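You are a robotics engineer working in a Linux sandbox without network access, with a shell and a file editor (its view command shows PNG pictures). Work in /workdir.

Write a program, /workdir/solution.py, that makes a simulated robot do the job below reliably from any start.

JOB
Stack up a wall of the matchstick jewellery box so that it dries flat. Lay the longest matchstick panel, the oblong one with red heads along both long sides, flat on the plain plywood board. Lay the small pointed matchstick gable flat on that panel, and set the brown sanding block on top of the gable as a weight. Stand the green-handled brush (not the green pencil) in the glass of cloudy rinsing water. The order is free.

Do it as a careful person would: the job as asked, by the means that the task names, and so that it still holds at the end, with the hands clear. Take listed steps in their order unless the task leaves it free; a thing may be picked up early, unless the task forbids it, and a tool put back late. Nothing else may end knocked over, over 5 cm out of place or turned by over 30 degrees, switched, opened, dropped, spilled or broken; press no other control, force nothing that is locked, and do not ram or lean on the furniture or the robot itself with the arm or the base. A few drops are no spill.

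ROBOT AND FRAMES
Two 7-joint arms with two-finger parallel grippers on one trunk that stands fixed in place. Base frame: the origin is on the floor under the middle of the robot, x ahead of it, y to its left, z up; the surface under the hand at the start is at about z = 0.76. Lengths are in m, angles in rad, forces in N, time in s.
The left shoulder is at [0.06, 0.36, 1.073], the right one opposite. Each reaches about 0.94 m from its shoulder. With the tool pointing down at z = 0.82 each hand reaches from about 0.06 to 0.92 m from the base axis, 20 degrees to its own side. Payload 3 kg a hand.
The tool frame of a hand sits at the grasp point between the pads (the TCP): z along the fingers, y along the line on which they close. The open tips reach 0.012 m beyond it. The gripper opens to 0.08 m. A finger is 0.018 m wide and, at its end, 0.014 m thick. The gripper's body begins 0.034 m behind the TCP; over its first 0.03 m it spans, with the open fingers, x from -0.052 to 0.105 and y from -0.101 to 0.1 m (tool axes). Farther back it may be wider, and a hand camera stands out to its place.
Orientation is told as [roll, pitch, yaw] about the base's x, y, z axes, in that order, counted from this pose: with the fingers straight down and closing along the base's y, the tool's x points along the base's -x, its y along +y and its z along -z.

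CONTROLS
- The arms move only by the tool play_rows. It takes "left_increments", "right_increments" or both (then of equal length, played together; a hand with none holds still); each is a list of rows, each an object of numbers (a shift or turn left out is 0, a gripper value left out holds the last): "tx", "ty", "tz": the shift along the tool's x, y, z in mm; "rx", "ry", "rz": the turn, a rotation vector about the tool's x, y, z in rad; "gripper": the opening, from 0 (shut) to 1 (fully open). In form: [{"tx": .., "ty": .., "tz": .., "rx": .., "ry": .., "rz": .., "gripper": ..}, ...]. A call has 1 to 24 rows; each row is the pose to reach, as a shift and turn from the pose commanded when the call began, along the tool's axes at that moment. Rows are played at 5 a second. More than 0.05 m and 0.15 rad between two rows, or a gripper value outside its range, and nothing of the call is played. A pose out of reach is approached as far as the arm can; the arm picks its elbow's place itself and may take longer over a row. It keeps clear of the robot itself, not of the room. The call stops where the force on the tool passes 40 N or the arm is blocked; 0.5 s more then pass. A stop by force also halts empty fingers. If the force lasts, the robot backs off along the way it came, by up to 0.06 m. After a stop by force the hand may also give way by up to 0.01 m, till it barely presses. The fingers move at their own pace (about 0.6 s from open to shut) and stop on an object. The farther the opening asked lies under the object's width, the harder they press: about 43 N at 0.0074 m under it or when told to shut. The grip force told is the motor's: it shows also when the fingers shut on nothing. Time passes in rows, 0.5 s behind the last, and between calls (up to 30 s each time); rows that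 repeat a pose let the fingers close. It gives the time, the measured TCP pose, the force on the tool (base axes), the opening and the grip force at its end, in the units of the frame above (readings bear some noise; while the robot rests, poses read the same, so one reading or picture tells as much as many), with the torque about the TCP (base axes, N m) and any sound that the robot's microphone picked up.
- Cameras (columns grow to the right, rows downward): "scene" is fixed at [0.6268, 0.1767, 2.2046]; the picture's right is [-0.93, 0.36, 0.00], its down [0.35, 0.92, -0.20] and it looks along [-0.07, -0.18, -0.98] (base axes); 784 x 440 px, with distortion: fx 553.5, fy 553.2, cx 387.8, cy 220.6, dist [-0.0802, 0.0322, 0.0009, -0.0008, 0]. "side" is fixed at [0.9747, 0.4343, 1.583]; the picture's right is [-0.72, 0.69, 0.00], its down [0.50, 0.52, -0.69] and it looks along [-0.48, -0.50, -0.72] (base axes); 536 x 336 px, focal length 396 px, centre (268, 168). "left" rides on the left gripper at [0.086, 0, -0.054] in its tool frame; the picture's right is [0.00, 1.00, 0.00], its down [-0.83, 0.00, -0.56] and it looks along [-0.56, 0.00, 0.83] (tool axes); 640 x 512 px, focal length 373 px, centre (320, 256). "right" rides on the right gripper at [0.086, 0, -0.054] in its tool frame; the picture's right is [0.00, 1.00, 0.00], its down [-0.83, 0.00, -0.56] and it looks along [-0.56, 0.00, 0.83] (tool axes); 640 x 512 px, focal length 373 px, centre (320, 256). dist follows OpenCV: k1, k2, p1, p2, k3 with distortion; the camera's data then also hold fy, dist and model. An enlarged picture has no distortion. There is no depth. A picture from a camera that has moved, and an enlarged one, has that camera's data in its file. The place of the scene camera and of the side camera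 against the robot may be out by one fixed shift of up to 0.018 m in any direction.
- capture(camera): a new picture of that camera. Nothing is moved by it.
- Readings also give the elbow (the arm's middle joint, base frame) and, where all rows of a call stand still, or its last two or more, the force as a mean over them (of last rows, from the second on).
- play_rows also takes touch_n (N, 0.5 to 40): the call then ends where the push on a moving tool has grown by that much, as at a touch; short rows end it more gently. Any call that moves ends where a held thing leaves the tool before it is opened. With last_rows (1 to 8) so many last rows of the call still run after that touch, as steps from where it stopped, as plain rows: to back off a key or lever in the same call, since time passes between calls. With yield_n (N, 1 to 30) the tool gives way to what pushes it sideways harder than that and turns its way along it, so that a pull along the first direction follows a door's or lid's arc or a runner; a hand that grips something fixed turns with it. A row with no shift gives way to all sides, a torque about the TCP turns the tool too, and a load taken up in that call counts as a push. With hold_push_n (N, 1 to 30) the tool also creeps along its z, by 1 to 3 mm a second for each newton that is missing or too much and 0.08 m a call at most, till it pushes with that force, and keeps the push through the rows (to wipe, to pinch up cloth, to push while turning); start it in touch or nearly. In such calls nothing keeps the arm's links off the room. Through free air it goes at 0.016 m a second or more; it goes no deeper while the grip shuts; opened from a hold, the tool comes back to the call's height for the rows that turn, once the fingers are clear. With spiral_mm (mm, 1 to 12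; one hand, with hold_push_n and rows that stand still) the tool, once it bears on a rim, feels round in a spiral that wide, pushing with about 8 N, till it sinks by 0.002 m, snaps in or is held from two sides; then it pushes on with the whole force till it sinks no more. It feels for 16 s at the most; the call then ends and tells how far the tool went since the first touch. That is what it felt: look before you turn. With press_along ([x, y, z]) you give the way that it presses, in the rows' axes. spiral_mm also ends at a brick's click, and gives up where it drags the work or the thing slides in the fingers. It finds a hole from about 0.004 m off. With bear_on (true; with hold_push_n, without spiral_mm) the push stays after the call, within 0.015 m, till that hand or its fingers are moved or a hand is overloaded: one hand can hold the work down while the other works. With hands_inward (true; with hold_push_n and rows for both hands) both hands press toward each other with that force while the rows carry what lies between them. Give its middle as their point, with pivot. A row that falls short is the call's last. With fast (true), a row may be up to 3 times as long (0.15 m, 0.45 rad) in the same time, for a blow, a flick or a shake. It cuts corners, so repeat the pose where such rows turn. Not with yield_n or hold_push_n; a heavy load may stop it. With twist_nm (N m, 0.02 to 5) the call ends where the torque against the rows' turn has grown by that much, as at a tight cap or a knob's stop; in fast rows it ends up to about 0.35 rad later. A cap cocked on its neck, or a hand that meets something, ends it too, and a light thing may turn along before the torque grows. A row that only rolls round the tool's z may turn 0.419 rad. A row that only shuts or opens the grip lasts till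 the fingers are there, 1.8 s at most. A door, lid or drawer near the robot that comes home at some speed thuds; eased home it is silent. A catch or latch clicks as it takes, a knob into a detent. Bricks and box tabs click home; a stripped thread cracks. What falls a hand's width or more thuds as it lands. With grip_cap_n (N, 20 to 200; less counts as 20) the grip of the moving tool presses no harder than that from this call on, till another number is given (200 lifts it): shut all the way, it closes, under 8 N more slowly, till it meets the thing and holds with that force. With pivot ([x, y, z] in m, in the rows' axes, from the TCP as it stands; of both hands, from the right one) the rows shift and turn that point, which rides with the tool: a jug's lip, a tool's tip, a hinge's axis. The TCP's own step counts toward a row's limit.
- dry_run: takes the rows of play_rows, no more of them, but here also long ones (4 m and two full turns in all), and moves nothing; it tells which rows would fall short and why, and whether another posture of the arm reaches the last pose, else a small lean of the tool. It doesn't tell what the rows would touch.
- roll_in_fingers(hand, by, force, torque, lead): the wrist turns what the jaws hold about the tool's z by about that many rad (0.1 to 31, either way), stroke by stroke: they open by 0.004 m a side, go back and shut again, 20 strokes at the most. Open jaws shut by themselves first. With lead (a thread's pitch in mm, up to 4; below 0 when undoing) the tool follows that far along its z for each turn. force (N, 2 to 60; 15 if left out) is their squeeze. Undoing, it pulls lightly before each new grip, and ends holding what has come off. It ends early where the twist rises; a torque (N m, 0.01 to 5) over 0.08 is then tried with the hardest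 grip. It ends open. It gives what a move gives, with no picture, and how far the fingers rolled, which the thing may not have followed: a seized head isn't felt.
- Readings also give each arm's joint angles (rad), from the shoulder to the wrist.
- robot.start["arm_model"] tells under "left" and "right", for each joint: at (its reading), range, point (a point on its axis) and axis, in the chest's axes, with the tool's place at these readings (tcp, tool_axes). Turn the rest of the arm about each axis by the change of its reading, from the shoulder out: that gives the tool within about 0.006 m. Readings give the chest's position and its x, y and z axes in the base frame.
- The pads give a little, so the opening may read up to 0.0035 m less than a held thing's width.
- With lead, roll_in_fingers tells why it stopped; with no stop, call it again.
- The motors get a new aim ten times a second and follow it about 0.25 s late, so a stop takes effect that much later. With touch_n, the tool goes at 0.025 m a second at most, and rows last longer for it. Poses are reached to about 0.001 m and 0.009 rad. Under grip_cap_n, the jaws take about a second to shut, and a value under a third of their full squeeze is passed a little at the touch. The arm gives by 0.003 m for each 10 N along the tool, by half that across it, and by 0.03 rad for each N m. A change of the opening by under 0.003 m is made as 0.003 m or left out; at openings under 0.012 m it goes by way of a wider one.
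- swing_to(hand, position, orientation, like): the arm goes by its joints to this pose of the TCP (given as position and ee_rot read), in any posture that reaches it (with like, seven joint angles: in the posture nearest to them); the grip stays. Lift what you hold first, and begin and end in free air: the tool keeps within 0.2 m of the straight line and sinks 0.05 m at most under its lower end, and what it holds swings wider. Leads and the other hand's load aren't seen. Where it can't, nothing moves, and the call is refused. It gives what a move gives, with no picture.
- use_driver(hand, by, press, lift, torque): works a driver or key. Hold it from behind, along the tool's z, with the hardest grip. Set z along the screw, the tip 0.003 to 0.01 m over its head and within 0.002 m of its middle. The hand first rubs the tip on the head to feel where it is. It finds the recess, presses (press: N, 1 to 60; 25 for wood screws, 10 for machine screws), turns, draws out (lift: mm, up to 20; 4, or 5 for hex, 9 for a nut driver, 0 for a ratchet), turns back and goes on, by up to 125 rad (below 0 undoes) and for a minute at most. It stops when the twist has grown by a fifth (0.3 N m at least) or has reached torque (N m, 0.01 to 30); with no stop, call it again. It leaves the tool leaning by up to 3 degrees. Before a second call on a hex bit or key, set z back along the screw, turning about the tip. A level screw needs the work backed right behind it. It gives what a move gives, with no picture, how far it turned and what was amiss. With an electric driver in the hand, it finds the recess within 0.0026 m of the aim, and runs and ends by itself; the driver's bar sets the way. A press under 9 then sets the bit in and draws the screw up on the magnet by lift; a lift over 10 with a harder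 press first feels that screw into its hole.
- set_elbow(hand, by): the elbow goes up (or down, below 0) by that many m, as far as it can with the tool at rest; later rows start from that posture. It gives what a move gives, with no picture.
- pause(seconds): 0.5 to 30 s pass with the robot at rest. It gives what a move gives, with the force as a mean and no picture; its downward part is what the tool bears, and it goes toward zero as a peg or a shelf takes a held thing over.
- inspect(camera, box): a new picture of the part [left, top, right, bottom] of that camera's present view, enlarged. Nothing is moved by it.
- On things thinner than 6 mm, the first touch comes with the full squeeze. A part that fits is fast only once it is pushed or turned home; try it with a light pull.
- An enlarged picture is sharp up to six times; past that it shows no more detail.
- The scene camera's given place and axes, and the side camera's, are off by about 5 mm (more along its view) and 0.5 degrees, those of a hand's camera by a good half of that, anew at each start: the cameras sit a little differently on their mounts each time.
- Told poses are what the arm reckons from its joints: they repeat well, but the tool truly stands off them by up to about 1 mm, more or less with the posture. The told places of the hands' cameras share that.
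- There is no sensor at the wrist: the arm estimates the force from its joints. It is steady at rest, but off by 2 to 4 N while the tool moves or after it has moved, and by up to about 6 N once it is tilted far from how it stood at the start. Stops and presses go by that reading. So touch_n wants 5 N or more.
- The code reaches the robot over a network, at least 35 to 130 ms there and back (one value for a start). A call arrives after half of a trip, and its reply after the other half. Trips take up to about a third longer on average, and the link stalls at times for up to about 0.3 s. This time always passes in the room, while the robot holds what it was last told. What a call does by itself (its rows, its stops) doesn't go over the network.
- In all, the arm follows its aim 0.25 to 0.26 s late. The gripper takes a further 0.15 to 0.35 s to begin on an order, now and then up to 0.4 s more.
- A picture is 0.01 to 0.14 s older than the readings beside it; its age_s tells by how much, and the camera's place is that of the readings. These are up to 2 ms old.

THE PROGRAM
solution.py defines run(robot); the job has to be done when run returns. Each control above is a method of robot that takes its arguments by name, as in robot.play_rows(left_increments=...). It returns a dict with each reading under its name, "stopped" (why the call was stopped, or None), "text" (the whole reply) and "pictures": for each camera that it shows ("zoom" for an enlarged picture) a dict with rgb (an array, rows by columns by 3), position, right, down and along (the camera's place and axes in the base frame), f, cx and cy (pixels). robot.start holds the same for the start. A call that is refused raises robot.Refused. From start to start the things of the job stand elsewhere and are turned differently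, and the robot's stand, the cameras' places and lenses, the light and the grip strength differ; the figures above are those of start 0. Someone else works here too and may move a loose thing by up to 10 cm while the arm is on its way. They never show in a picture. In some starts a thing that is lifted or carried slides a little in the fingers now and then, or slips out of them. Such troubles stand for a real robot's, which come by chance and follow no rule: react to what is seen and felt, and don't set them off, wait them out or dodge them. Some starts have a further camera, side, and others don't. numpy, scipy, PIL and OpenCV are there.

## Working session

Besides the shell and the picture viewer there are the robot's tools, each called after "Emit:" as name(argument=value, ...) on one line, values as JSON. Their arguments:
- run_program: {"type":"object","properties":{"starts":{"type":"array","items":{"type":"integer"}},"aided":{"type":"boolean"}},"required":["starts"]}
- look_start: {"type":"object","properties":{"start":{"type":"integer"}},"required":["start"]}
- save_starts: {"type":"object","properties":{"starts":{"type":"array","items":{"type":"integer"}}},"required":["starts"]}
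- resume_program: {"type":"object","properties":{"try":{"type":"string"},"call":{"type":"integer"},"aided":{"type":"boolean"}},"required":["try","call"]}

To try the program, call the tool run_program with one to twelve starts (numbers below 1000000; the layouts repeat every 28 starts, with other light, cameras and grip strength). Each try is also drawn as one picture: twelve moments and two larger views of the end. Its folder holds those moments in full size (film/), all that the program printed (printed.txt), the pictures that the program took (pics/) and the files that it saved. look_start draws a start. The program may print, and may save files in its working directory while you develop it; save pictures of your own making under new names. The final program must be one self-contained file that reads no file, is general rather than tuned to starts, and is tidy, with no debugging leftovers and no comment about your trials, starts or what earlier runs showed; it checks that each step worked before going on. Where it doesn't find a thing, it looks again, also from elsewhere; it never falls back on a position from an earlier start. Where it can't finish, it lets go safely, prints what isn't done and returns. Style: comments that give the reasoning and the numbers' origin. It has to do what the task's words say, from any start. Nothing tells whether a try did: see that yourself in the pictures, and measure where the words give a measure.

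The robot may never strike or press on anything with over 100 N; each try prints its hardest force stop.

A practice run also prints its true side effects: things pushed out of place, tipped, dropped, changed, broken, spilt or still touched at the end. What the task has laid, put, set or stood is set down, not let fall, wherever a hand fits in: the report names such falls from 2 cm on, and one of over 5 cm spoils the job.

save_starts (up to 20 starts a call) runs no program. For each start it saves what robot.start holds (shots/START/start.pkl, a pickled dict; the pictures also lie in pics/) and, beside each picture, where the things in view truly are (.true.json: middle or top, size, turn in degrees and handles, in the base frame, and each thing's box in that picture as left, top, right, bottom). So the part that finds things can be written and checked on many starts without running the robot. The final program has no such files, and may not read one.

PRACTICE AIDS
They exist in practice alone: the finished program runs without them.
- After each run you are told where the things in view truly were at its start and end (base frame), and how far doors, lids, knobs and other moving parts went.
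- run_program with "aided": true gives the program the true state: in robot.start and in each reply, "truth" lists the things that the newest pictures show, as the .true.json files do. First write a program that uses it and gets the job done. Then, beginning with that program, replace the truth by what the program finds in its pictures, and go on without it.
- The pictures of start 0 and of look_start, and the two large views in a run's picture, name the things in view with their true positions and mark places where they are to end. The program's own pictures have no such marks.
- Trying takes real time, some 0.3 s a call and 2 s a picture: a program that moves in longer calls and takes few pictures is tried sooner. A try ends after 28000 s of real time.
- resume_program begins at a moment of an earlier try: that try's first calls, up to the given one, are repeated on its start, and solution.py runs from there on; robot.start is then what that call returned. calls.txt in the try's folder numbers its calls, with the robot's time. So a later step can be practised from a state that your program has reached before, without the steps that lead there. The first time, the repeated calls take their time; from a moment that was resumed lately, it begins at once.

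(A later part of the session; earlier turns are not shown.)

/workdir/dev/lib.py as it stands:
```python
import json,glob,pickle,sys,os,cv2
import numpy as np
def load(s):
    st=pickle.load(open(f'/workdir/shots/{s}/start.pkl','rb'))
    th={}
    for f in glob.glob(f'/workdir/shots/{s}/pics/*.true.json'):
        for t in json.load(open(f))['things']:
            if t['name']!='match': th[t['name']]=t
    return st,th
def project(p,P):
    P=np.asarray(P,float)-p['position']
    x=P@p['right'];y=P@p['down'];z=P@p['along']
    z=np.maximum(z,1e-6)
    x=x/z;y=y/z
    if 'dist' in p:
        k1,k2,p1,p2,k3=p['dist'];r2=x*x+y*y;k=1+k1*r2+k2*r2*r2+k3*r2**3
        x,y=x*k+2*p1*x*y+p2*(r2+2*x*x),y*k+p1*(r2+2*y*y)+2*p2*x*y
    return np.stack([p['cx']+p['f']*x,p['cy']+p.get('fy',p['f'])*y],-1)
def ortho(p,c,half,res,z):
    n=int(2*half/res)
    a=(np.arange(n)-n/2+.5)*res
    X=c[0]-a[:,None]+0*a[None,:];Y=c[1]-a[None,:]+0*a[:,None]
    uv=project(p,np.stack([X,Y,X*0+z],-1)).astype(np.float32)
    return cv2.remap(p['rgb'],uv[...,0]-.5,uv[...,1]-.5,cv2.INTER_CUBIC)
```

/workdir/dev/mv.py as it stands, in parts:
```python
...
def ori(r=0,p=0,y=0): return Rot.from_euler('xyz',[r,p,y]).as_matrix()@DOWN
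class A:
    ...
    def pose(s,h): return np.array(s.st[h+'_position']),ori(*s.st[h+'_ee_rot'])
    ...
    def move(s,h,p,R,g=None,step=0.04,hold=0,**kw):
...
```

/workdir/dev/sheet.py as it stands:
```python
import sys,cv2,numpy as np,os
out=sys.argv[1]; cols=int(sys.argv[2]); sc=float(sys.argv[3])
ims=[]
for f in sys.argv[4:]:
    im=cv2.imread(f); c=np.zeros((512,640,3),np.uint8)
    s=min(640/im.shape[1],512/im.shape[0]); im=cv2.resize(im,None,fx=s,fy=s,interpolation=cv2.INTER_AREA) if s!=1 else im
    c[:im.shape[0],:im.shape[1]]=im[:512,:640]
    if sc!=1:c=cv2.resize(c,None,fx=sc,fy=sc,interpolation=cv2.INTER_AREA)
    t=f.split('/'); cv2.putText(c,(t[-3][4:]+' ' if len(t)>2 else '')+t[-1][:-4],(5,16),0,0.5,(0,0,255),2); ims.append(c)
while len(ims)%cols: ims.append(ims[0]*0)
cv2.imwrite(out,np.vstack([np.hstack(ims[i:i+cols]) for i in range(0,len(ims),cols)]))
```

View /workdir/dev/s.png

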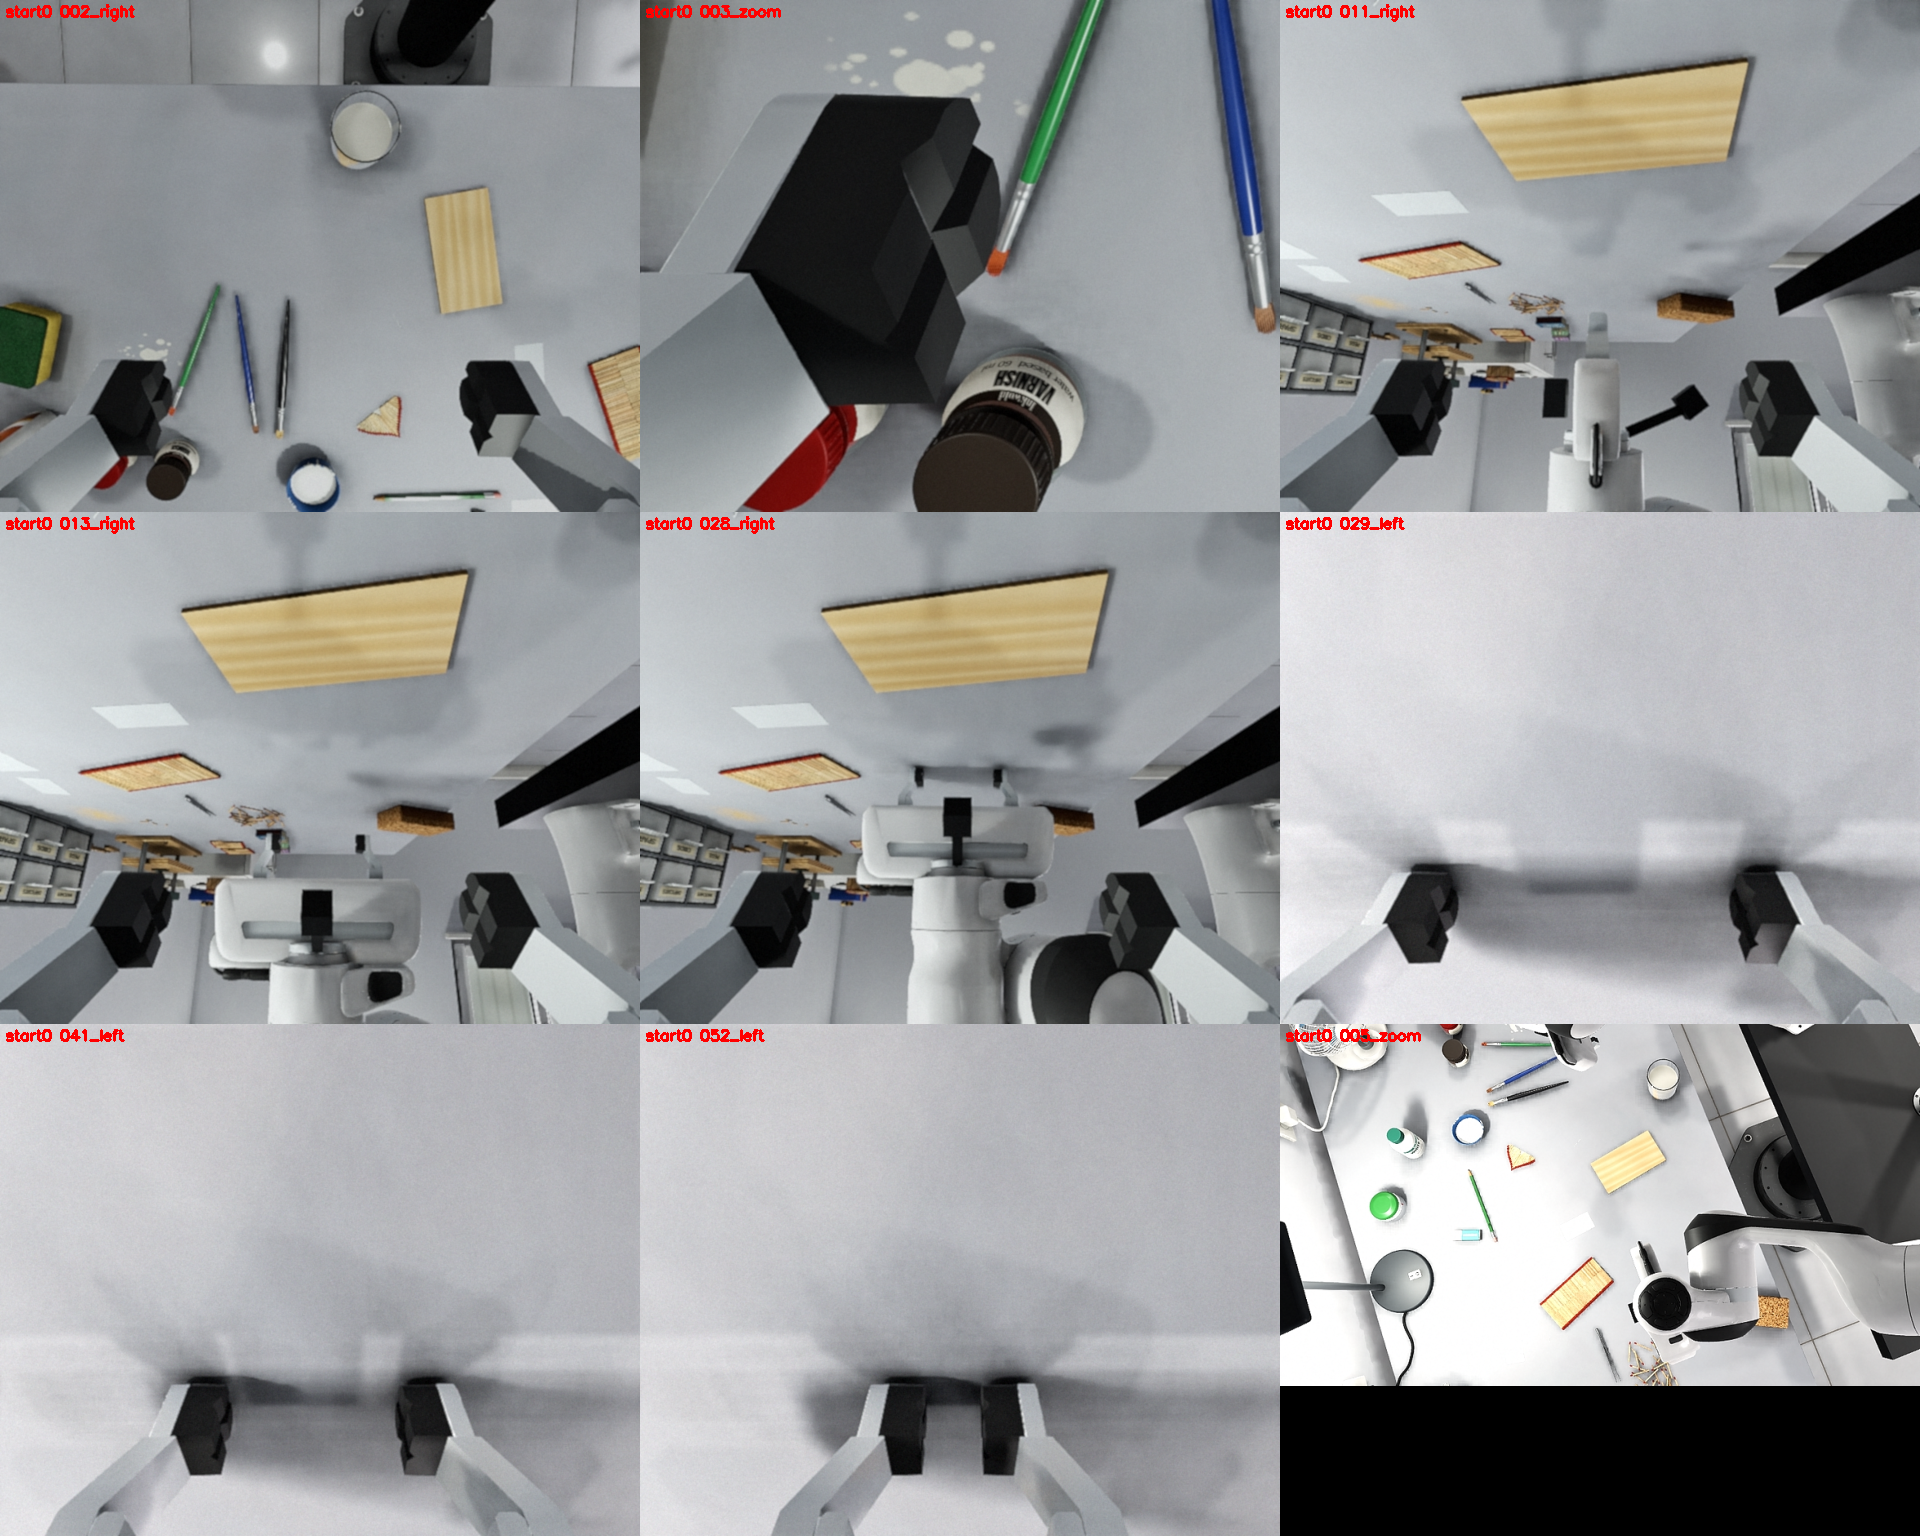

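```bash
cd /workdir/dev; cat > c1.py <<'E'
from lib import *
from mv import ori,Rot
for s in range(0,40,2):
    st,th=load(s)
    out=f'{s}: '
    for h in ('left','right'):
        p=st['pictures'][h];R=ori(*st[h+'_ee_rot']);t=np.array(st[h+'_position'])
        pos=R.T@(p['position']-t)
        C=R.T@np.stack([p['right'],p['down'],p['along']],1)
        g=p['rgb'].astype(float).mean(2)
        g=cv2.GaussianBlur(g,(0,0),1)
        # outer edges of the black tips at row 385
        m=g<60
        n,l,stt,c=cv2.connectedComponentsWithStats(m[340:470].astype(np.uint8))
        a=l[385-340,130];b=l[385-340,500]
        out+=f"{np.round(pos*1000,1)} al {np.round(C[:,2],4)} rt {np.round(C[:,0],4)} {stt[a][:4]} {stt[b][:4]} | "
    print(out)
E
python3 c1.py; cd ..; python3 dev/sheet.py dev/s.png 4 0.75 shots/{1,2,3,4,5,6,7,8,9,10,11,12}/pics/000_right.png
```

```text
0: [ 86.2   1.5 -54.2] al [-0.5616 -0.0018  0.8275] rt [-0.001   1.      0.0015] [105  22 122  85] [339  22 181 108] | [ 85.5   0.1 -54.4] al [-0.562  -0.0018  0.8272] rt [-0.0012  1.      0.0013] [ 91   3  81 112] [418  22 121  94] | 
2: [ 86.2   1.  -54.3] al [-5.630e-01 -5.000e-04  8.264e-01] rt [4.e-04 1.e+00 8.e-04] [111  24  78  88] [398  23 147 107] | [ 85.4   0.  -54.8] al [-5.627e-01 -8.000e-04  8.267e-01] rt [9.0e-04 1.0e+00 1.5e-03] [ 84  17 109 113] [413  31 122  99] | 
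4: [ 86.1   1.3 -54.3] al [-0.5621 -0.0012  0.8271] rt [-3.0e-04  1.0e+00  1.2e-03] [ 98  31 193  99] [354  30 197 100] | [ 85.6   0.2 -54.7] al [-0.561  -0.001   0.8278] rt [0.     1.     0.0013] [103  31  76  92] [459  32  74  89] | 
6: [ 86.    1.1 -54.2] al [-5.631e-01  4.000e-04  8.264e-01] rt [-3.e-04  1.e+00 -8.e-04] [  0   0 640 130] [309  31 222  99] | [ 85.4  -0.1 -54.3] al [-5.622e-01  8.000e-04  8.270e-01] rt [ 1.e-04  1.e+00 -1.e-03] [103  34  78  95] [465  29  79  96] | 
8: [ 86.3   1.3 -53.7] al [-0.5633 -0.0018  0.8264] rt [-4.e-04  1.e+00  2.e-03] [  0   0 640 130] [  0   0 640 130] | [ 85.5   0.  -54.7] al [-5.627e-01 -4.000e-04  8.267e-01] rt [8.0e-04 1.0e+00 1.1e-03] [ 82  17 113 113] [415  36 110  91] | 
10: [ 85.9   1.5 -54.4] al [-0.5625  0.0012  0.8267] rt [ 1.4e-03  1.0e+00 -4.0e-04] [110  29  78  85] [461  28  74  91] | [ 85.5   0.2 -54.9] al [-0.5634 -0.0011  0.8262] rt [-8.e-04  1.e+00  7.e-04] [106  20  79  95] [374  21 158  86] | 
12: [ 85.8   1.  -54.5] al [-5.632e-01  2.000e-04  8.263e-01] rt [8.e-04 1.e+00 4.e-04] [109  30 181 100] [  0   0 640 130] | [ 85.5  -0.1 -54.3] al [-5.637e-01  1.000e-04  8.260e-01] rt [1.1e-03 1.0e+00 7.0e-04] [116   5  72 103] [450   6  69  81] | 
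14: [ 86.1   1.2 -54.2] al [-5.621e-01 -1.000e-04  8.271e-01] rt [-3.e-04  1.e+00 -1.e-04] [108  21  72  83] [351  20 169 110] | [ 85.4   0.  -54.5] al [-5.623e-01  5.000e-04  8.269e-01] rt [ 2.e-04  1.e+00 -5.e-04] [ 73   3 107 127] [413  39 116  91] | 
16: [ 86.4   1.3 -54.1] al [-5.632e-01  4.000e-04  8.263e-01] rt [-6.e-04  1.e+00 -8.e-04] [  0   0 640 130] [362  40 188  90] | [ 85.4   0.3 -54.6] al [-5.641e-01  1.000e-04  8.257e-01] rt [2.e-04 1.e+00 2.e-04] [106   7  76  96] [376  13 165  88] | 
18: [ 86.2   1.5 -54.2] al [-0.5619 -0.0013  0.8271] rt [-1.4e-03  1.0e+00  6.0e-04] [106  22 103  88] [449  22  70  90] | [ 85.2  -0.2 -54.5] al [-0.5626 -0.0012  0.8268] rt [-1.7e-03  1.0e+00  2.0e-04] [ 95   0  90 130] [424  34 109  92] | 
20: [ 85.9   1.  -54.2] al [-0.5613  0.0012  0.8276] rt [ 6.e-04  1.e+00 -1.e-03] [116   9  71  84] [399   9 118 118] | [ 85.3  -0.2 -54.6] al [-5.619e-01  4.000e-04  8.273e-01] rt [9.e-04 1.e+00 1.e-04] [  0   0 640 130] [462  39  76  88] | 
22: [ 86.3   1.1 -54.6] al [-5.617e-01 -8.000e-04  8.273e-01] rt [-9.e-04  1.e+00  3.e-04] [  0   0 640 130] [  0   0 640 130] | [ 85.3   0.1 -54.6] al [-5.624e-01 -7.000e-04  8.269e-01] rt [-1.8e-03  1.0e+00 -3.0e-04] [ 80  29  88 101] [360  29 203 101] | 
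24: [ 86.3   1.  -54.3] al [-5.627e-01  4.000e-04  8.266e-01] rt [ 2.e-04  1.e+00 -4.e-04] [97 22 79 88] [392  22 150 108] | [ 85.3  -0.1 -54.9] al [-5.617e-01  4.000e-04  8.272e-01] rt [ 3.e-04  1.e+00 -2.e-04] [102  24  79  96] [402  25 149  95] | 
26: [ 86.2   1.1 -54.2] al [-5.615e-01  4.000e-04  8.275e-01] rt [-7.e-04  1.e+00 -9.e-04] [ 98  27 181  86] [382  28 145 102] | [ 85.4   0.  -54.7] al [-0.5613  0.      0.8277] rt [-1.1e-03  1.0e+00 -8.0e-04] [97 33 79 97] [464  29  90 100] | 
28: [ 86.1   1.1 -54.3] al [-0.5623 -0.0014  0.8269] rt [-8.0e-04  1.0e+00  1.1e-03] [ 82  43 100  87] [392  43 151  87] | [ 85.2   0.  -54.6] al [-0.5624 -0.0017  0.8269] rt [-2.2e-03  1.0e+00  5.0e-04] [ 93  18  87 112] [409  40 122  90] | 
30: [ 86.2   1.2 -54.3] al [-5.622e-01  6.000e-04  8.269e-01] rt [-1.e-04  1.e+00 -9.e-04] [104  16 202 114] [332   6 209 114] | [ 85.4  -0.1 -54.5] al [-5.628e-01  4.000e-04  8.266e-01] rt [-5.e-04  1.e+00 -8.e-04] [114  13  85 105] [428  31 109  85] | 
32: [ 86.1   1.1 -54. ] al [-5.622e-01 -1.000e-04  8.270e-01] rt [-2.e-04  1.e+00 -1.e-04] [ 76  34 151  96] [343  34 202  96] | [ 85.6  -0.1 -54.6] al [-5.625e-01 -1.000e-04  8.268e-01] rt [-8.e-04  1.e+00 -4.e-04] [103  14  82 108] [390  28 155 102] | 
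34: [ 86.5   1.3 -53.9] al [-5.637e-01 -2.000e-04  8.260e-01] rt [0.e+00 1.e+00 2.e-04] [101  20  73  83] [445  20  67  90] | [ 85.8  -0.1 -54.5] al [-5.638e-01  7.000e-04  8.260e-01] rt [ 3.e-04  1.e+00 -7.e-04] [93 31 97 99] [461  28  80  92] | 
36: [ 86.3   1.4 -54.3] al [-0.5621 -0.0012  0.8271] rt [-2.0e-04  1.0e+00  1.2e-03] [ 95  33 131  88] [340  30 198 100] | [ 85.3   0.1 -54.7] al [-0.5619 -0.0013  0.8273] rt [-6.0e-04  1.0e+00  1.1e-03] [ 99  24 100  94] [374  25 164  90] | 
38: [ 86.2   1.1 -54. ] al [-0.5628 -0.0017  0.8266] rt [-7.0e-04  1.0e+00  1.6e-03] [98 19 77 86] [355  18 168 112] | [ 85.5  -0.3 -54.4] al [-0.5632 -0.0013  0.8264] rt [-3.0e-04  1.0e+00  1.2e-03] [78 33 86 97] [461  33  81  92] | 
```

View /workdir/dev/s.png

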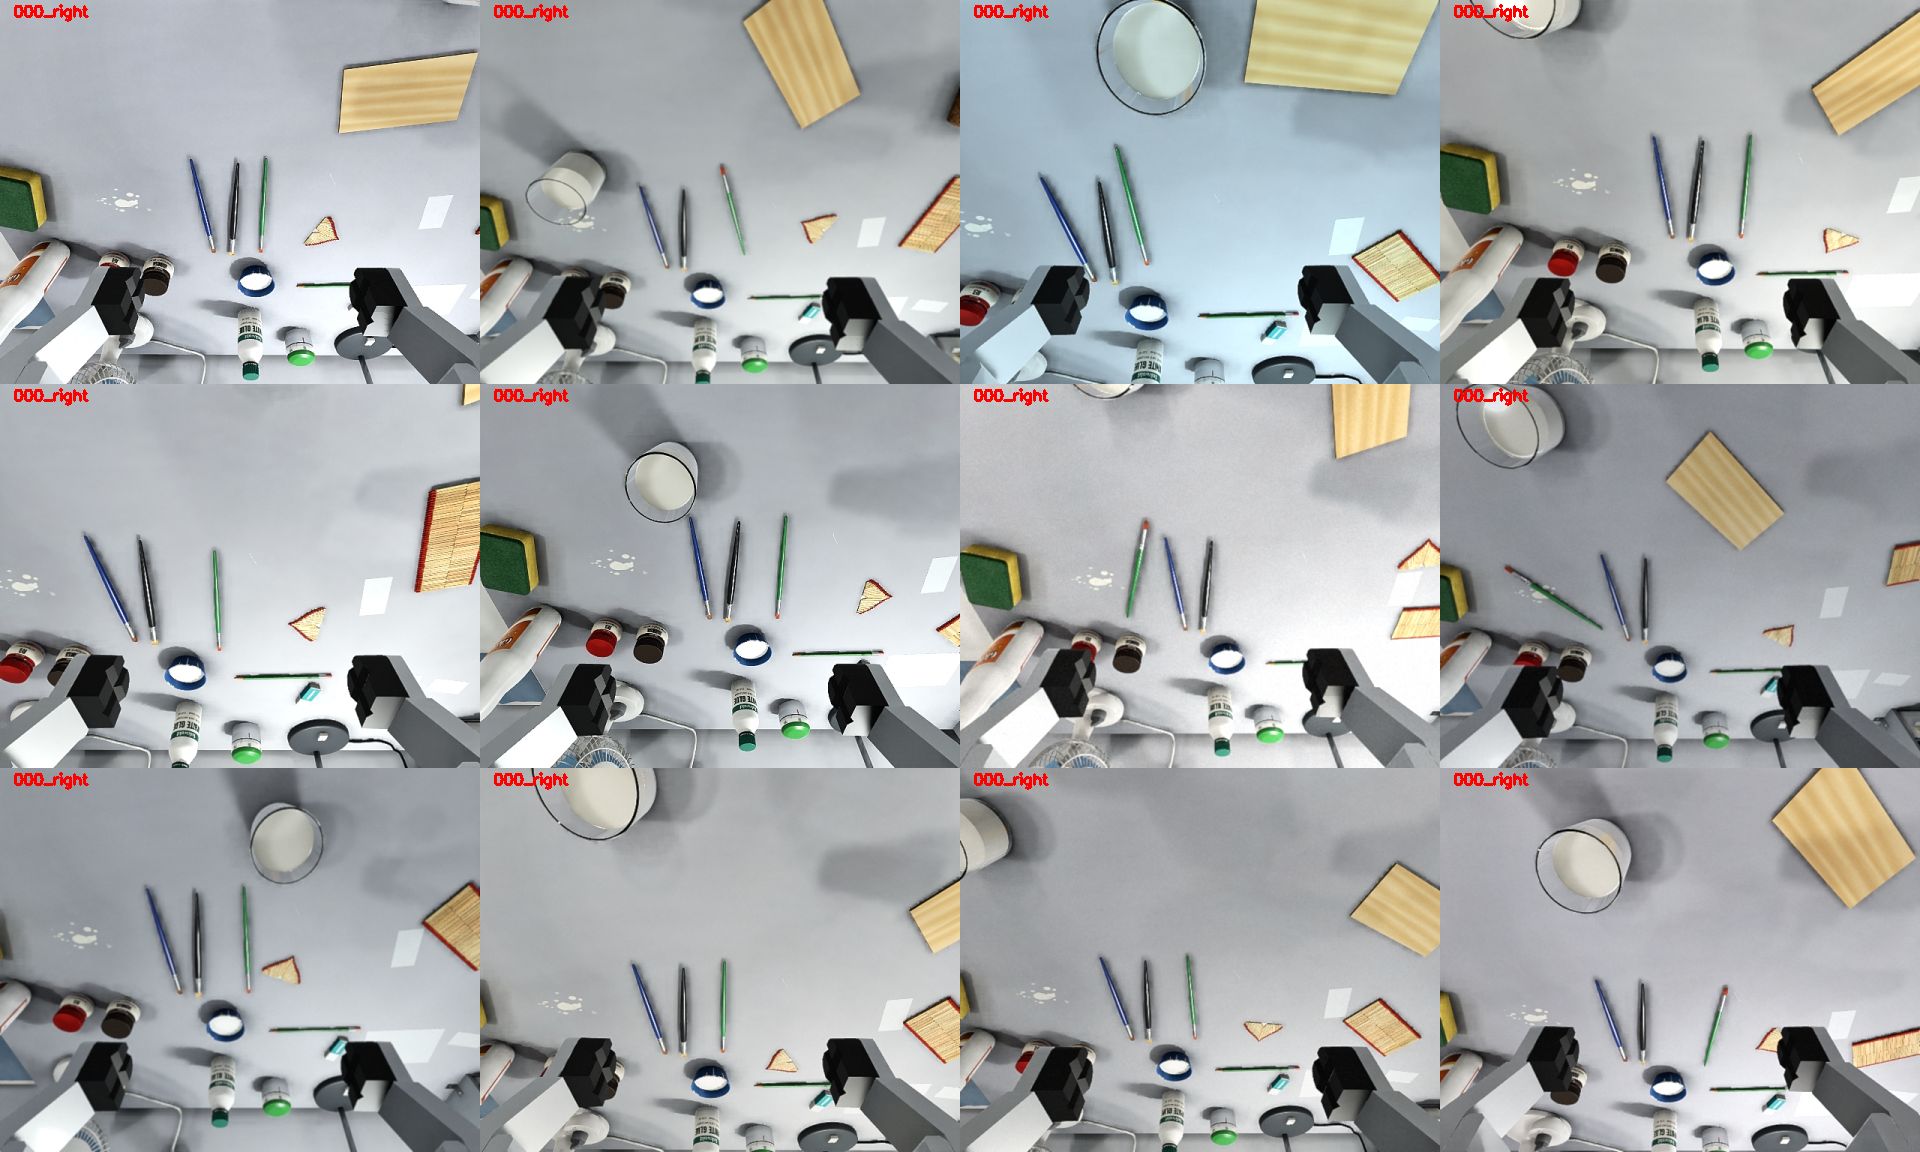

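```bash
cd /workdir; cat dev/mv.py > solution.py; cat >> solution.py <<'E'
def tr(o,show=True):
    d={t['name']:t for t in o['truth']}
    if show:
        for k in ('long matchstick panel','matchstick gable','sanding block','glue brush'):
            if k in d: print('   T',k,d[k]['centre'],d[k]['yaw'],d[k]['tilt'],d[k]['foot_top_z'])
    return d
def wrap(a): return (a+np.pi/2)%np.pi-np.pi/2
def run(robot):
    a=A(robot)
    T=tr(robot.start)
    def pick(h,xy,yaw,g,z=None):
        R=ori(0,0,yaw)
        a.move(h,[*xy,0.92],R,g=g); tr(robot.capture(camera=h))
        a.move(h,[*xy,0.80 if z is None else 0.82],R,hold=1); a.move(h,[*xy,0.785 if z is None else 0.81],R,hold=1); robot.capture(camera=h)
        a.move(h,[*xy,0.768 if z is None else z],R,step=0.003,touch_n=5)
        p,R=a.pose(h)
        a.move(h,p,R,g=0.0,hold=7,grip_cap_n=20)
        tr(robot.capture(camera=h))
        a.move(h,p+[0,0,0.02],R,step=0.005)
        a.move(h,[*xy,0.9],R); tr(robot.capture(camera=h))
    def place(h,xy,yaw,z,g):
        R=ori(0,0,yaw)
        a.move(h,[*xy,0.9],R); robot.capture(camera=h)
        a.move(h,[*xy,z+0.015],R); tr(robot.capture(camera=h))
        a.move(h,[*xy,z-0.005],R,step=0.003,touch_n=5)
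        p,R=a.pose(h)
        a.move(h,p,R,g=g,hold=4)
        a.move(h,p+[0,0,0.02],R,step=0.005)
        a.move(h,[*xy,0.9],R); tr(robot.capture(camera=h))
    P=T['long matchstick panel'];B=T['plywood base'];G=T['matchstick gable'];S=T['sanding block']
    by=wrap(np.radians(B['yaw']))
    a.move('right',[0.5,-0.45,1.05],ori())
    pick('left',P['centre'][:2],wrap(np.radians(P['yaw']+6)),1.0)
    place('left',B['centre'][:2],by,0.7765,1.0)
    a.move('left',[0.5,0.35,1.0],ori())
    pick('right',G['centre'][:2],wrap(np.radians(G['yaw']+90)),0.85)
    place('right',B['centre'][:2],by,0.781,0.85)
    a.move('right',[0.5,-0.45,1.05],ori())
    pick('left',S['centre'][:2],wrap(np.radians(S['yaw'])),1.0,z=0.782)
    place('left',B['centre'][:2],by,0.794,1.0)
    a.move('left',[0.55,0.2,1.0],ori())
    a.move('right',[0.55,-0.15,1.05],ori(0,0,np.pi/2))
    a.move('right',[0.55,-0.15,1.05],ori(0,-0.97,np.pi/2))
    robot.inspect(camera='right',box=[180,130,460,354])
    a.move('left',[0.55,0.2,1.0],ori(0,0,np.pi/2))
    robot.inspect(camera='right',box=[180,130,460,354])
    a.move('left',[0.55,0.2,1.0],ori(0,0,0))
    a.move('left',[0.55,0.2,1.0],ori(0,0,-np.pi/2))
    robot.inspect(camera='right',box=[180,130,460,354])
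    print(robot.dry_run(right_increments=[{'tx':-10}]))
    print(robot.dry_run(right_increments=[{'rz':2.0},{'rz':4.0}]))
E
```

```text
(no output)
```

Emit:
run_program(starts=[0], aided=true)

```text
start 0: the program ran to its end; ended at 101 s after 74 calls; force stops 0; side effects: none; picture: runs/004_start0/film.png
truly, at the start (base frame, m): long matchstick panel middle [0.75, 0.119, 0.763], turned -163.0 degrees; plywood base middle [0.545, -0.114, 0.762], turned -170.0 degrees; matchstick gable middle [0.777, -0.21, 0.762], turned 29.0 degrees; sanding block middle [0.393, 0.294, 0.775], turned -26.0 degrees; glue brush middle [0.678, -0.462, 0.764], turned -21.0 degrees; water glass top [0.41, -0.252, 0.769], turned 19.0 degrees; rinsing glass middle [0.41, -0.252, 0.803], turned 19.0 degrees; match middle [0.656, 0.274, 0.761], turned -43.0 degrees; match middle [0.63, 0.29, 0.761], turned -71.0 degrees; match middle [0.616, 0.301, 0.761], turned -66.0 degrees; match middle [0.626, 0.306, 0.764], turned 33.0 degrees; match middle [0.687, 0.274, 0.761], turned -114.0 degrees; match middle [0.674, 0.289, 0.761], turned 106.0 degrees; match middle [0.678, 0.296, 0.764], turned 84.0 degrees; match middle [0.636, 0.323, 0.764], turned 7.0 degrees; match middle [0.636, 0.318, 0.761], turned 113.0 degrees
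truly, at the end (base frame, m): long matchstick panel middle [0.544, -0.113, 0.767], turned -176.0 degrees; plywood base middle [0.545, -0.114, 0.762], turned -169.0 degrees; matchstick gable middle [0.546, -0.116, 0.771], turned 100.0 degrees; sanding block middle [0.545, -0.113, 0.787], turned 10.0 degrees; glue brush middle [0.678, -0.462, 0.764], turned -21.0 degrees; water glass top [0.41, -0.252, 0.769], turned 19.0 degrees; match middle [0.616, 0.301, 0.761], turned -66.0 degrees; match middle [0.63, 0.29, 0.761], turned -71.0 degrees; match middle [0.626, 0.306, 0.764], turned 33.0 degrees; match middle [0.656, 0.274, 0.761], turned -43.0 degrees; match middle [0.636, 0.318, 0.761], turned 113.0 degrees; match middle [0.636, 0.323, 0.764], turned 7.0 degrees; match middle [0.674, 0.289, 0.761], turned 106.0 degrees; match middle [0.687, 0.274, 0.761], turned -114.0 degrees; match middle [0.678, 0.296, 0.764], turned 84.0 degrees; match middle [0.68, 0.313, 0.761], turned -38.0 degrees
truly, parts that move: tweezer leg turns from 0 (shut) to 4 (open) degrees: -0 at the start, -0 to -0 on the way, -0 at the end; spray bottle trigger turns from 0 (shut) to 20 (open) degrees: -0 at the start, -0 to -0 on the way, -0 at the end
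: 'every row is in reach', 'every row is in reach': '', 'truth': [{'name': 'long matchstick panel', 'centre': [0.544, -0.113, 0.767], 'size': [0.155, 0.09, 0.005], 'yaw': -176.0, 'tilt': 0, 'foot_top_z': [0.764, 0.769]}, {'name': 'plywood base', 'centre': [0.545, -0.114, 0.762], 'size': [0.15, 0.08, 0.004], 'yaw': -169.0, 'tilt': 0, 'foot_top_z': [0.76, 0.764]}, {'name': 'matchstick gable', 'centre': [0.546, -0.116, 0.771], 'size': [0.056, 0.072, 0.003], 'yaw': 100.0, 'tilt': 0, 'foot_top_z': [0.769, 0.772]}, {'name': 'sanding block', 'centre': [0.545, -0.113, 0.787], 'size': [0.11, 0.062, 0.03], 'yaw': 10.0, 'tilt': 0, 'foot_top_z': [0.772, 0.802]}, {'name': 'glue brush', 'centre': [0.678, -0.462, 0.764], 'size': [0.19, 0.008, 0.008], 'yaw': -21.0, 'tilt': 0, 'foot_top_z': [0.76, 0.768]}, {'name': 'water glass', 'top': [0.41, -0.252, 0.769], 'size': [0.044, 0.044], 'yaw': 19.0}, {'name': 'match', 'centre': [0.63, 0.29, 0.761], 'size': [0.042, 0.003, 0.003], 'yaw': -71.0, 'tilt': 0, 'foot_top_z': [0.76, 0.763]}, {'name': 'tweezers', 'centre': [0.732, 0.263, 0.764], 'size': [0.121, 0.008, 0.008], 'yaw': 93.0, 'tilt': 0, 'foot_top_z': [0.76, 0.768]}, {'name': 'tweezer leg', 'centre': [0.736, 0.251, 0.763], 'moves': 'turns', 'axis': [0.0, 0.0, 1.0], 'pivot': [0.736, 0.212, 0.764], 'now': -0.0, 'shut_open': [0.0, 4.0]}, {'name': 'card sliver', 'centre': [0.637, -0.196, 0.76], 'size': [0.012, 0.019, 0.001], 'yaw': -90.0, 'tilt': 0, 'foot_top_z': [0.76, 0.761]}, {'name': 'rinsing glass', 'centre': [0.41, -0.252, 0.803], 'size': [0.072, 0.07, 0.085], 'yaw': 19.0, 'tilt': 0, 'foot_top_z': [0.76, 0.845]}, {'name': 'matchbox', 'centre': [0.645, 0.445, 0.767], 'size': [0.053, 0.037, 0.015], 'yaw': 8.0, 'tilt': 0, 'foot_top_z': [0.76, 0.775]}, {'name': 'card strip', 'centre': [0.701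, -0.018, 0.76], 'corners': [[0.737, -0.033, 0.76], [0.733, 0.004, 0.76], [0.665, -0.004, 0.76], [0.67, -0.041, 0.76]], 'top_z': 0.76, 'own_corners': [[0.665, -0.004, 0.76], [0.67, -0.041, 0.76], [0.737, -0.033, 0.76], [0.733, 0.004, 0.76]], 'lies_open': 1.0}, {'name': 'varnish brush', 'centre': [0.702, -0.344, 0.766], 'size': [0.19, 0.012, 0.012], 'yaw': -4.0, 'tilt': 0, 'foot_top_z': [0.76, 0.772]}, {'name': 'paint brush', 'centre': [0.696, -0.393, 0.765], 'size': [0.19, 0.01, 0.01], 'yaw': 7.0, 'tilt': 0, 'foot_top_z': [0.76, 0.77]}, {'name': 'matchbox', 'centre': [0.635, 0.53, 0.767], 'size': [0.053, 0.037, 0.015], 'yaw': -96.0, 'tilt': 0, 'foot_top_z': [0.76, 0.775]}], 'pictures': {}}
```

```bash
cd /workdir; grep -v '^   T' runs/004_start0/printed.txt | sed 's/pics \[\].*//; s/stopped in row/ROW/; s/(.* hand): the force.*got//' | cut -c1-210 ; ls runs/004_start0/pics/*.png | xargs -n1 basename | tr '\n' ' '; P=runs/004_start0/pics; python3 dev/sheet.py dev/s.png 4 0.75 $(ls $P/*.png | tail -n +5 | head -20);  python3 dev/sheet.py dev/s2.png 3 1 $(ls $P/*zoom.png)
```

```text
right -> [ 0.5  -0.45  1.05] err [-0.9 -0.1  0.5] [ 0.004 -0.002  0.   ] F [0.3, 1.1, 0.0] op 0.0801 0.0 stop None t 1.6 
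left -> [0.75  0.119 0.92 ] err [-0.1  0.6  0.1] [ 0.0003  0.0045 -0.0014] F [-0.7, 1.4, 0.4] op 0.0801 0.0 stop None t 4.1 
left -> [0.75  0.119 0.8  ] err [ 0.3 -0.3  0.4] [-0.002  -0.003  -0.0014] F [-0.8, 0.6, 1.5] op 0.0801 0.1 stop None t 6.6 
left -> [0.75  0.119 0.785] err [ 0.6 -0.3  0. ] [-0.002  -0.003  -0.0014] F [-1.0, 1.8, 0.0] op 0.0801 0.1 stop None t 7.6 
left -> [0.75  0.119 0.768] err [ 0.7 -0.1  4.4] [-0.0008  0.0018  0.0036] F [1.0, 2.2, 1.4] op 0.0801 0.0 stop ROW 6  t 9.6 
left -> [0.7507 0.1189 0.7724] err [0. 0. 0.] [0. 0. 0.] F [1.3, 1.9, 1.2] op 0.0747 21.0 stop None t 12.4 
left -> [0.7507 0.1189 0.7924] err [-0.5  0.   0.3] [0. 0. 0.] F [1.1, 0.8, -0.8] op 0.0747 20.9 stop None t 14.1 
left -> [0.75  0.119 0.9  ] err [-1.   0.3 -0.6] [ 0.0014  0.0017 -0.    ] F [-1.2, 2.1, -1.4] op 0.0747 21.2 stop None t 15.2 
left -> [ 0.545 -0.114  0.9  ] err [ 0.5 -0.3 -1.3] [ 0.0045 -0.0023 -0.0015] F [0.2, 2.4, 0.7] op 0.0747 21.1 stop None t 17.5 
left -> [ 0.545  -0.114   0.7915] err [ 0.8 -0.7  0.8] [ 0.0005 -0.003  -0.0015] F [0.1, 1.7, -0.2] op 0.0747 20.8 stop None t 18.8 
left -> [ 0.545  -0.114   0.7715] err [ 0.  -0.2  4.9] [-0.0016 -0.0023  0.0015] F [-0.3, 2.1, 1.1] op 0.0747 21.2 stop ROW 7  t 20.9 
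left -> [ 0.545  -0.1142  0.7764] err [-0.9  0.2  0. ] [0. 0. 0.] F [0.6, 2.4, 0.2] op 0.0801 0.0 stop None t 22.9 
left -> [ 0.545  -0.1142  0.7964] err [ 0.3  0.1 -0.2] [0.    0.    0.002] F [0.7, 0.3, -0.3] op 0.0801 0.1 stop None t 24.5 
left -> [ 0.545 -0.114  0.9  ] err [1.  0.1 0.9] [-0.0011  0.0059 -0.    ] F [-0.2, 1.1, -0.3] op 0.0801 0.1 stop None t 25.7 
left -> [0.5  0.35 1.  ] err [ 0.2 -0.5 -0.9] [-0.003  0.    -0.002] F [0.7, 1.3, -0.2] op 0.0801 0.1 stop None t 29.6 
right -> [ 0.777 -0.21   0.92 ] err [ 0.  -0.5  1. ] [-0.0017 -0.0032 -0.0023] F [0.5, 0.3, -0.1] op 0.0681 0.0 stop None t 33.0 
right -> [ 0.777 -0.21   0.8  ] err [-0.6 -0.5 -0.4] [-0.0015  0.0026 -0.0003] F [-0.3, 0.3, 0.7] op 0.0681 0.0 stop None t 34.7 
right -> [ 0.777 -0.21   0.785] err [ 0.5  1.7 -0.4] [ 0.0053  0.0007 -0.0004] F [0.1, -0.3, 0.4] op 0.0681 0.1 stop None t 36.4 
right -> [ 0.777 -0.21   0.768] err [-0.3  0.1  4.8] [-0.0015  0.0026 -0.0023] F [-0.2, 0.2, 1.1] op 0.0681 0.1 stop ROW 6  t 38.5 
right -> [ 0.7767 -0.2099  0.7728] err [ 0.   0.1 -0.1] [ 0.0005 -0.0009 -0.    ] F [0.2, 0.6, 0.5] op 0.0504 17.1 stop None t 41.7 
right -> [ 0.7767 -0.2099  0.7928] err [ 0.7 -0.4 -0.4] [ 0.0005 -0.0009 -0.    ] F [1.0, -0.5, -2.0] op 0.0504 17.0 stop None t 43.4 
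right -> [ 0.777 -0.21   0.9  ] err [-0.8 -0.1 -0.3] [0. 0. 0.] F [0.1, 0.1, -0.2] op 0.0504 16.5 stop None t 44.6 
right -> [ 0.545 -0.114  0.9  ] err [-0.7 -1.2 -0.7] [-0.0014 -0.0033  0.0085] F [1.3, 0.3, -0.8] op 0.0504 17.2 stop None t 47.0 
right -> [ 0.545 -0.114  0.796] err [0.5 0.6 0.4] [-0.002  -0.0003 -0.0015] F [0.1, -1.0, 0.9] op 0.0504 16.7 stop None t 48.3 
right -> [ 0.545 -0.114  0.776] err [0.4 0.1 5.6] [-0.002  -0.0003 -0.0015] F [-0.7, 0.2, 1.0] op 0.0504 17.4 stop ROW 7  t 50.5 
right -> [ 0.5454 -0.1139  0.7816] err [0.1 0.1 0.1] [0. 0. 0.] F [-0.6, 0.2, 0.8] op 0.0675 0.1 stop None t 52.5 
right -> [ 0.5454 -0.1139  0.8016] err [-0.3 -0.1 -0.3] [0. 0. 0.] F [-0.4, -0.3, -1.1] op 0.0675 0.0 stop None t 53.9 
right -> [ 0.545 -0.114  0.9  ] err [ 0.  -1.1  0.2] [ 0.0056  0.003  -0.    ] F [-0.4, -0.2, -0.5] op 0.0675 0.0 stop None t 55.1 
right -> [ 0.5  -0.45  1.05] err [-0.3 -0.2  0.9] [0. 0. 0.] F [-0.1, 0.0, -1.0] op 0.0675 0.0 stop None t 57.8 
left -> [0.393 0.294 0.92 ] err [-0.4  1.   0.3] [-0.0045 -0.     -0.0002] F [-0.3, 2.3, 1.7] op 0.0801 0.0 stop None t 60.3 
left -> [0.393 0.294 0.82 ] err [-0.4  0.4 -0.3] [ 0.004   0.0014 -0.0002] F [-0.1, 1.5, 0.9] op 0.0801 0.0 stop None t 61.9 
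left -> [0.393 0.294 0.81 ] err [0.7 0.2 0.5] [ 0.004   0.0014 -0.0002] F [0.2, 2.0, 0.1] op 0.0801 0.1 stop None t 62.9 
left -> [0.393 0.294 0.782] err [-0.5 -0.8  0.2] [-0.0031 -0.0018 -0.0002] F [0.7, 1.1, 0.8] op 0.0801 0.0 stop None t 65.6 
left -> [0.3925 0.2932 0.7822] err [0. 0. 0.] [0. 0. 0.] F [0.7, 1.2, 1.5] op 0.0621 17.5 stop None t 69.0 
left -> [0.3925 0.2932 0.8022] err [ 0.   0.2 -0.4] [0. 0. 0.] F [0.4, 2.2, -0.9] op 0.0621 17.7 stop None t 70.6 
left -> [0.393 0.294 0.9  ] err [-0.6  0.  -0.3] [ 0.0004  0.0009 -0.    ] F [0.0, 1.1, -0.5] op 0.0621 17.1 stop None t 71.8 
left -> [ 0.545 -0.114  0.9  ] err [1.4 0.9 1.1] [-0.002  -0.0003 -0.0035] F [-0.4, 0.6, 0.9] op 0.0621 16.9 stop None t 75.5 
left -> [ 0.545 -0.114  0.809] err [ 0.3 -0.3  0.6] [-0.0036 -0.0027  0.0055] F [0.0, 1.2, -0.6] op 0.0621 17.0 stop None t 76.9 
left -> [ 0.545 -0.114  0.789] err [0.4 0.  5.2] [-0.0016 -0.0023  0.0055] F [-0.6, 1.2, 1.5] op 0.0621 17.5 stop ROW 7  t 79.0 
left -> [ 0.5454 -0.114   0.7942] err [-0.8  0.3 -0.1] [0. 0. 0.] F [0.1, 0.7, 0.9] op 0.0801 0.0 stop None t 81.8 
left -> [ 0.5454 -0.114   0.8142] err [-0.3 -0.8  0. ] [ 0.0065  0.0032 -0.006 ] F [-1.6, 2.2, 0.4] op 0.0801 0.0 stop None t 83.3 
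left -> [ 0.545 -0.114  0.9  ] err [0.8 0.2 0. ] [ 0.0031 -0.0004  0.003 ] F [-0.2, 1.9, 1.1] op 0.0801 0.0 stop None t 84.5 
left -> [0.55 0.2  1.  ] err [ 0.   1.  -1.6] [-0.007 -0.001 -0.007] F [0.0, 0.8, 0.1] op 0.0801 0.3 stop None t 87.0 
right -> [ 0.55 -0.15  1.05] err [0.3 0.4 0. ] [-0.005   0.003   0.0002] F [-1.5, 0.1, -0.5] op 0.0675 0.2 stop None t 90.0 
right -> [ 0.55 -0.15  1.05] err [-0.7 -0.5  0.1] [ 0.005  -0.0039 -0.0006] F [0.0, -0.6, -1.6] op 0.0675 0.1 stop None t 92.0 
left -> [0.55 0.2  1.  ] err [0.4 0.  0. ] [0.003  0.002  0.0052] F [0.0, 1.9, 0.2] op 0.0801 0.0 stop None t 95.1 
left -> [0.55 0.2  1.  ] err [0.1 0.3 0.1] [ 0.002 -0.    -0.005] F [0.5, 0.7, -0.3] op 0.0801 0.0 stop None t 98.2 
left -> [0.55 0.2  1.  ] err [ 0.1 -0.4  0.3] [0.     0.     0.0018] F [-1.0, 1.4, -0.1] op 0.0801 0.1 stop None t 101.2 
{'stopped': None, 'text': 'every row is in reach', 'every row is in reach': '', 'truth': [{'name': 'long matchstick panel', 'centre': [0.544, -0.113, 0.767], 'size': [0.155, 0.09, 0.005], 'yaw': -176.0, 'tilt':
{'stopped': None, 'text': 'every row is in reach', 'every row is in reach': '', 'truth': [{'name': 'long matchstick panel', 'centre': [0.544, -0.113, 0.767], 'size': [0.155, 0.09, 0.005], 'yaw': -176.0, 'tilt':
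000_left.png 000_right.png 000_scene.png 000_side.png 003_left.png 007_left.png 011_left.png 014_left.png 017_left.png 019_left.png 025_left.png 029_right.png 033_right.png 037_right.png 040_right.png 043_right.png 045_right.png 051_right.png 055_left.png 059_left.png 063_left.png 066_left.png 069_left.png 071_left.png 077_left.png 082_zoom.png 085_zoom.png 089_zoom.png 
```

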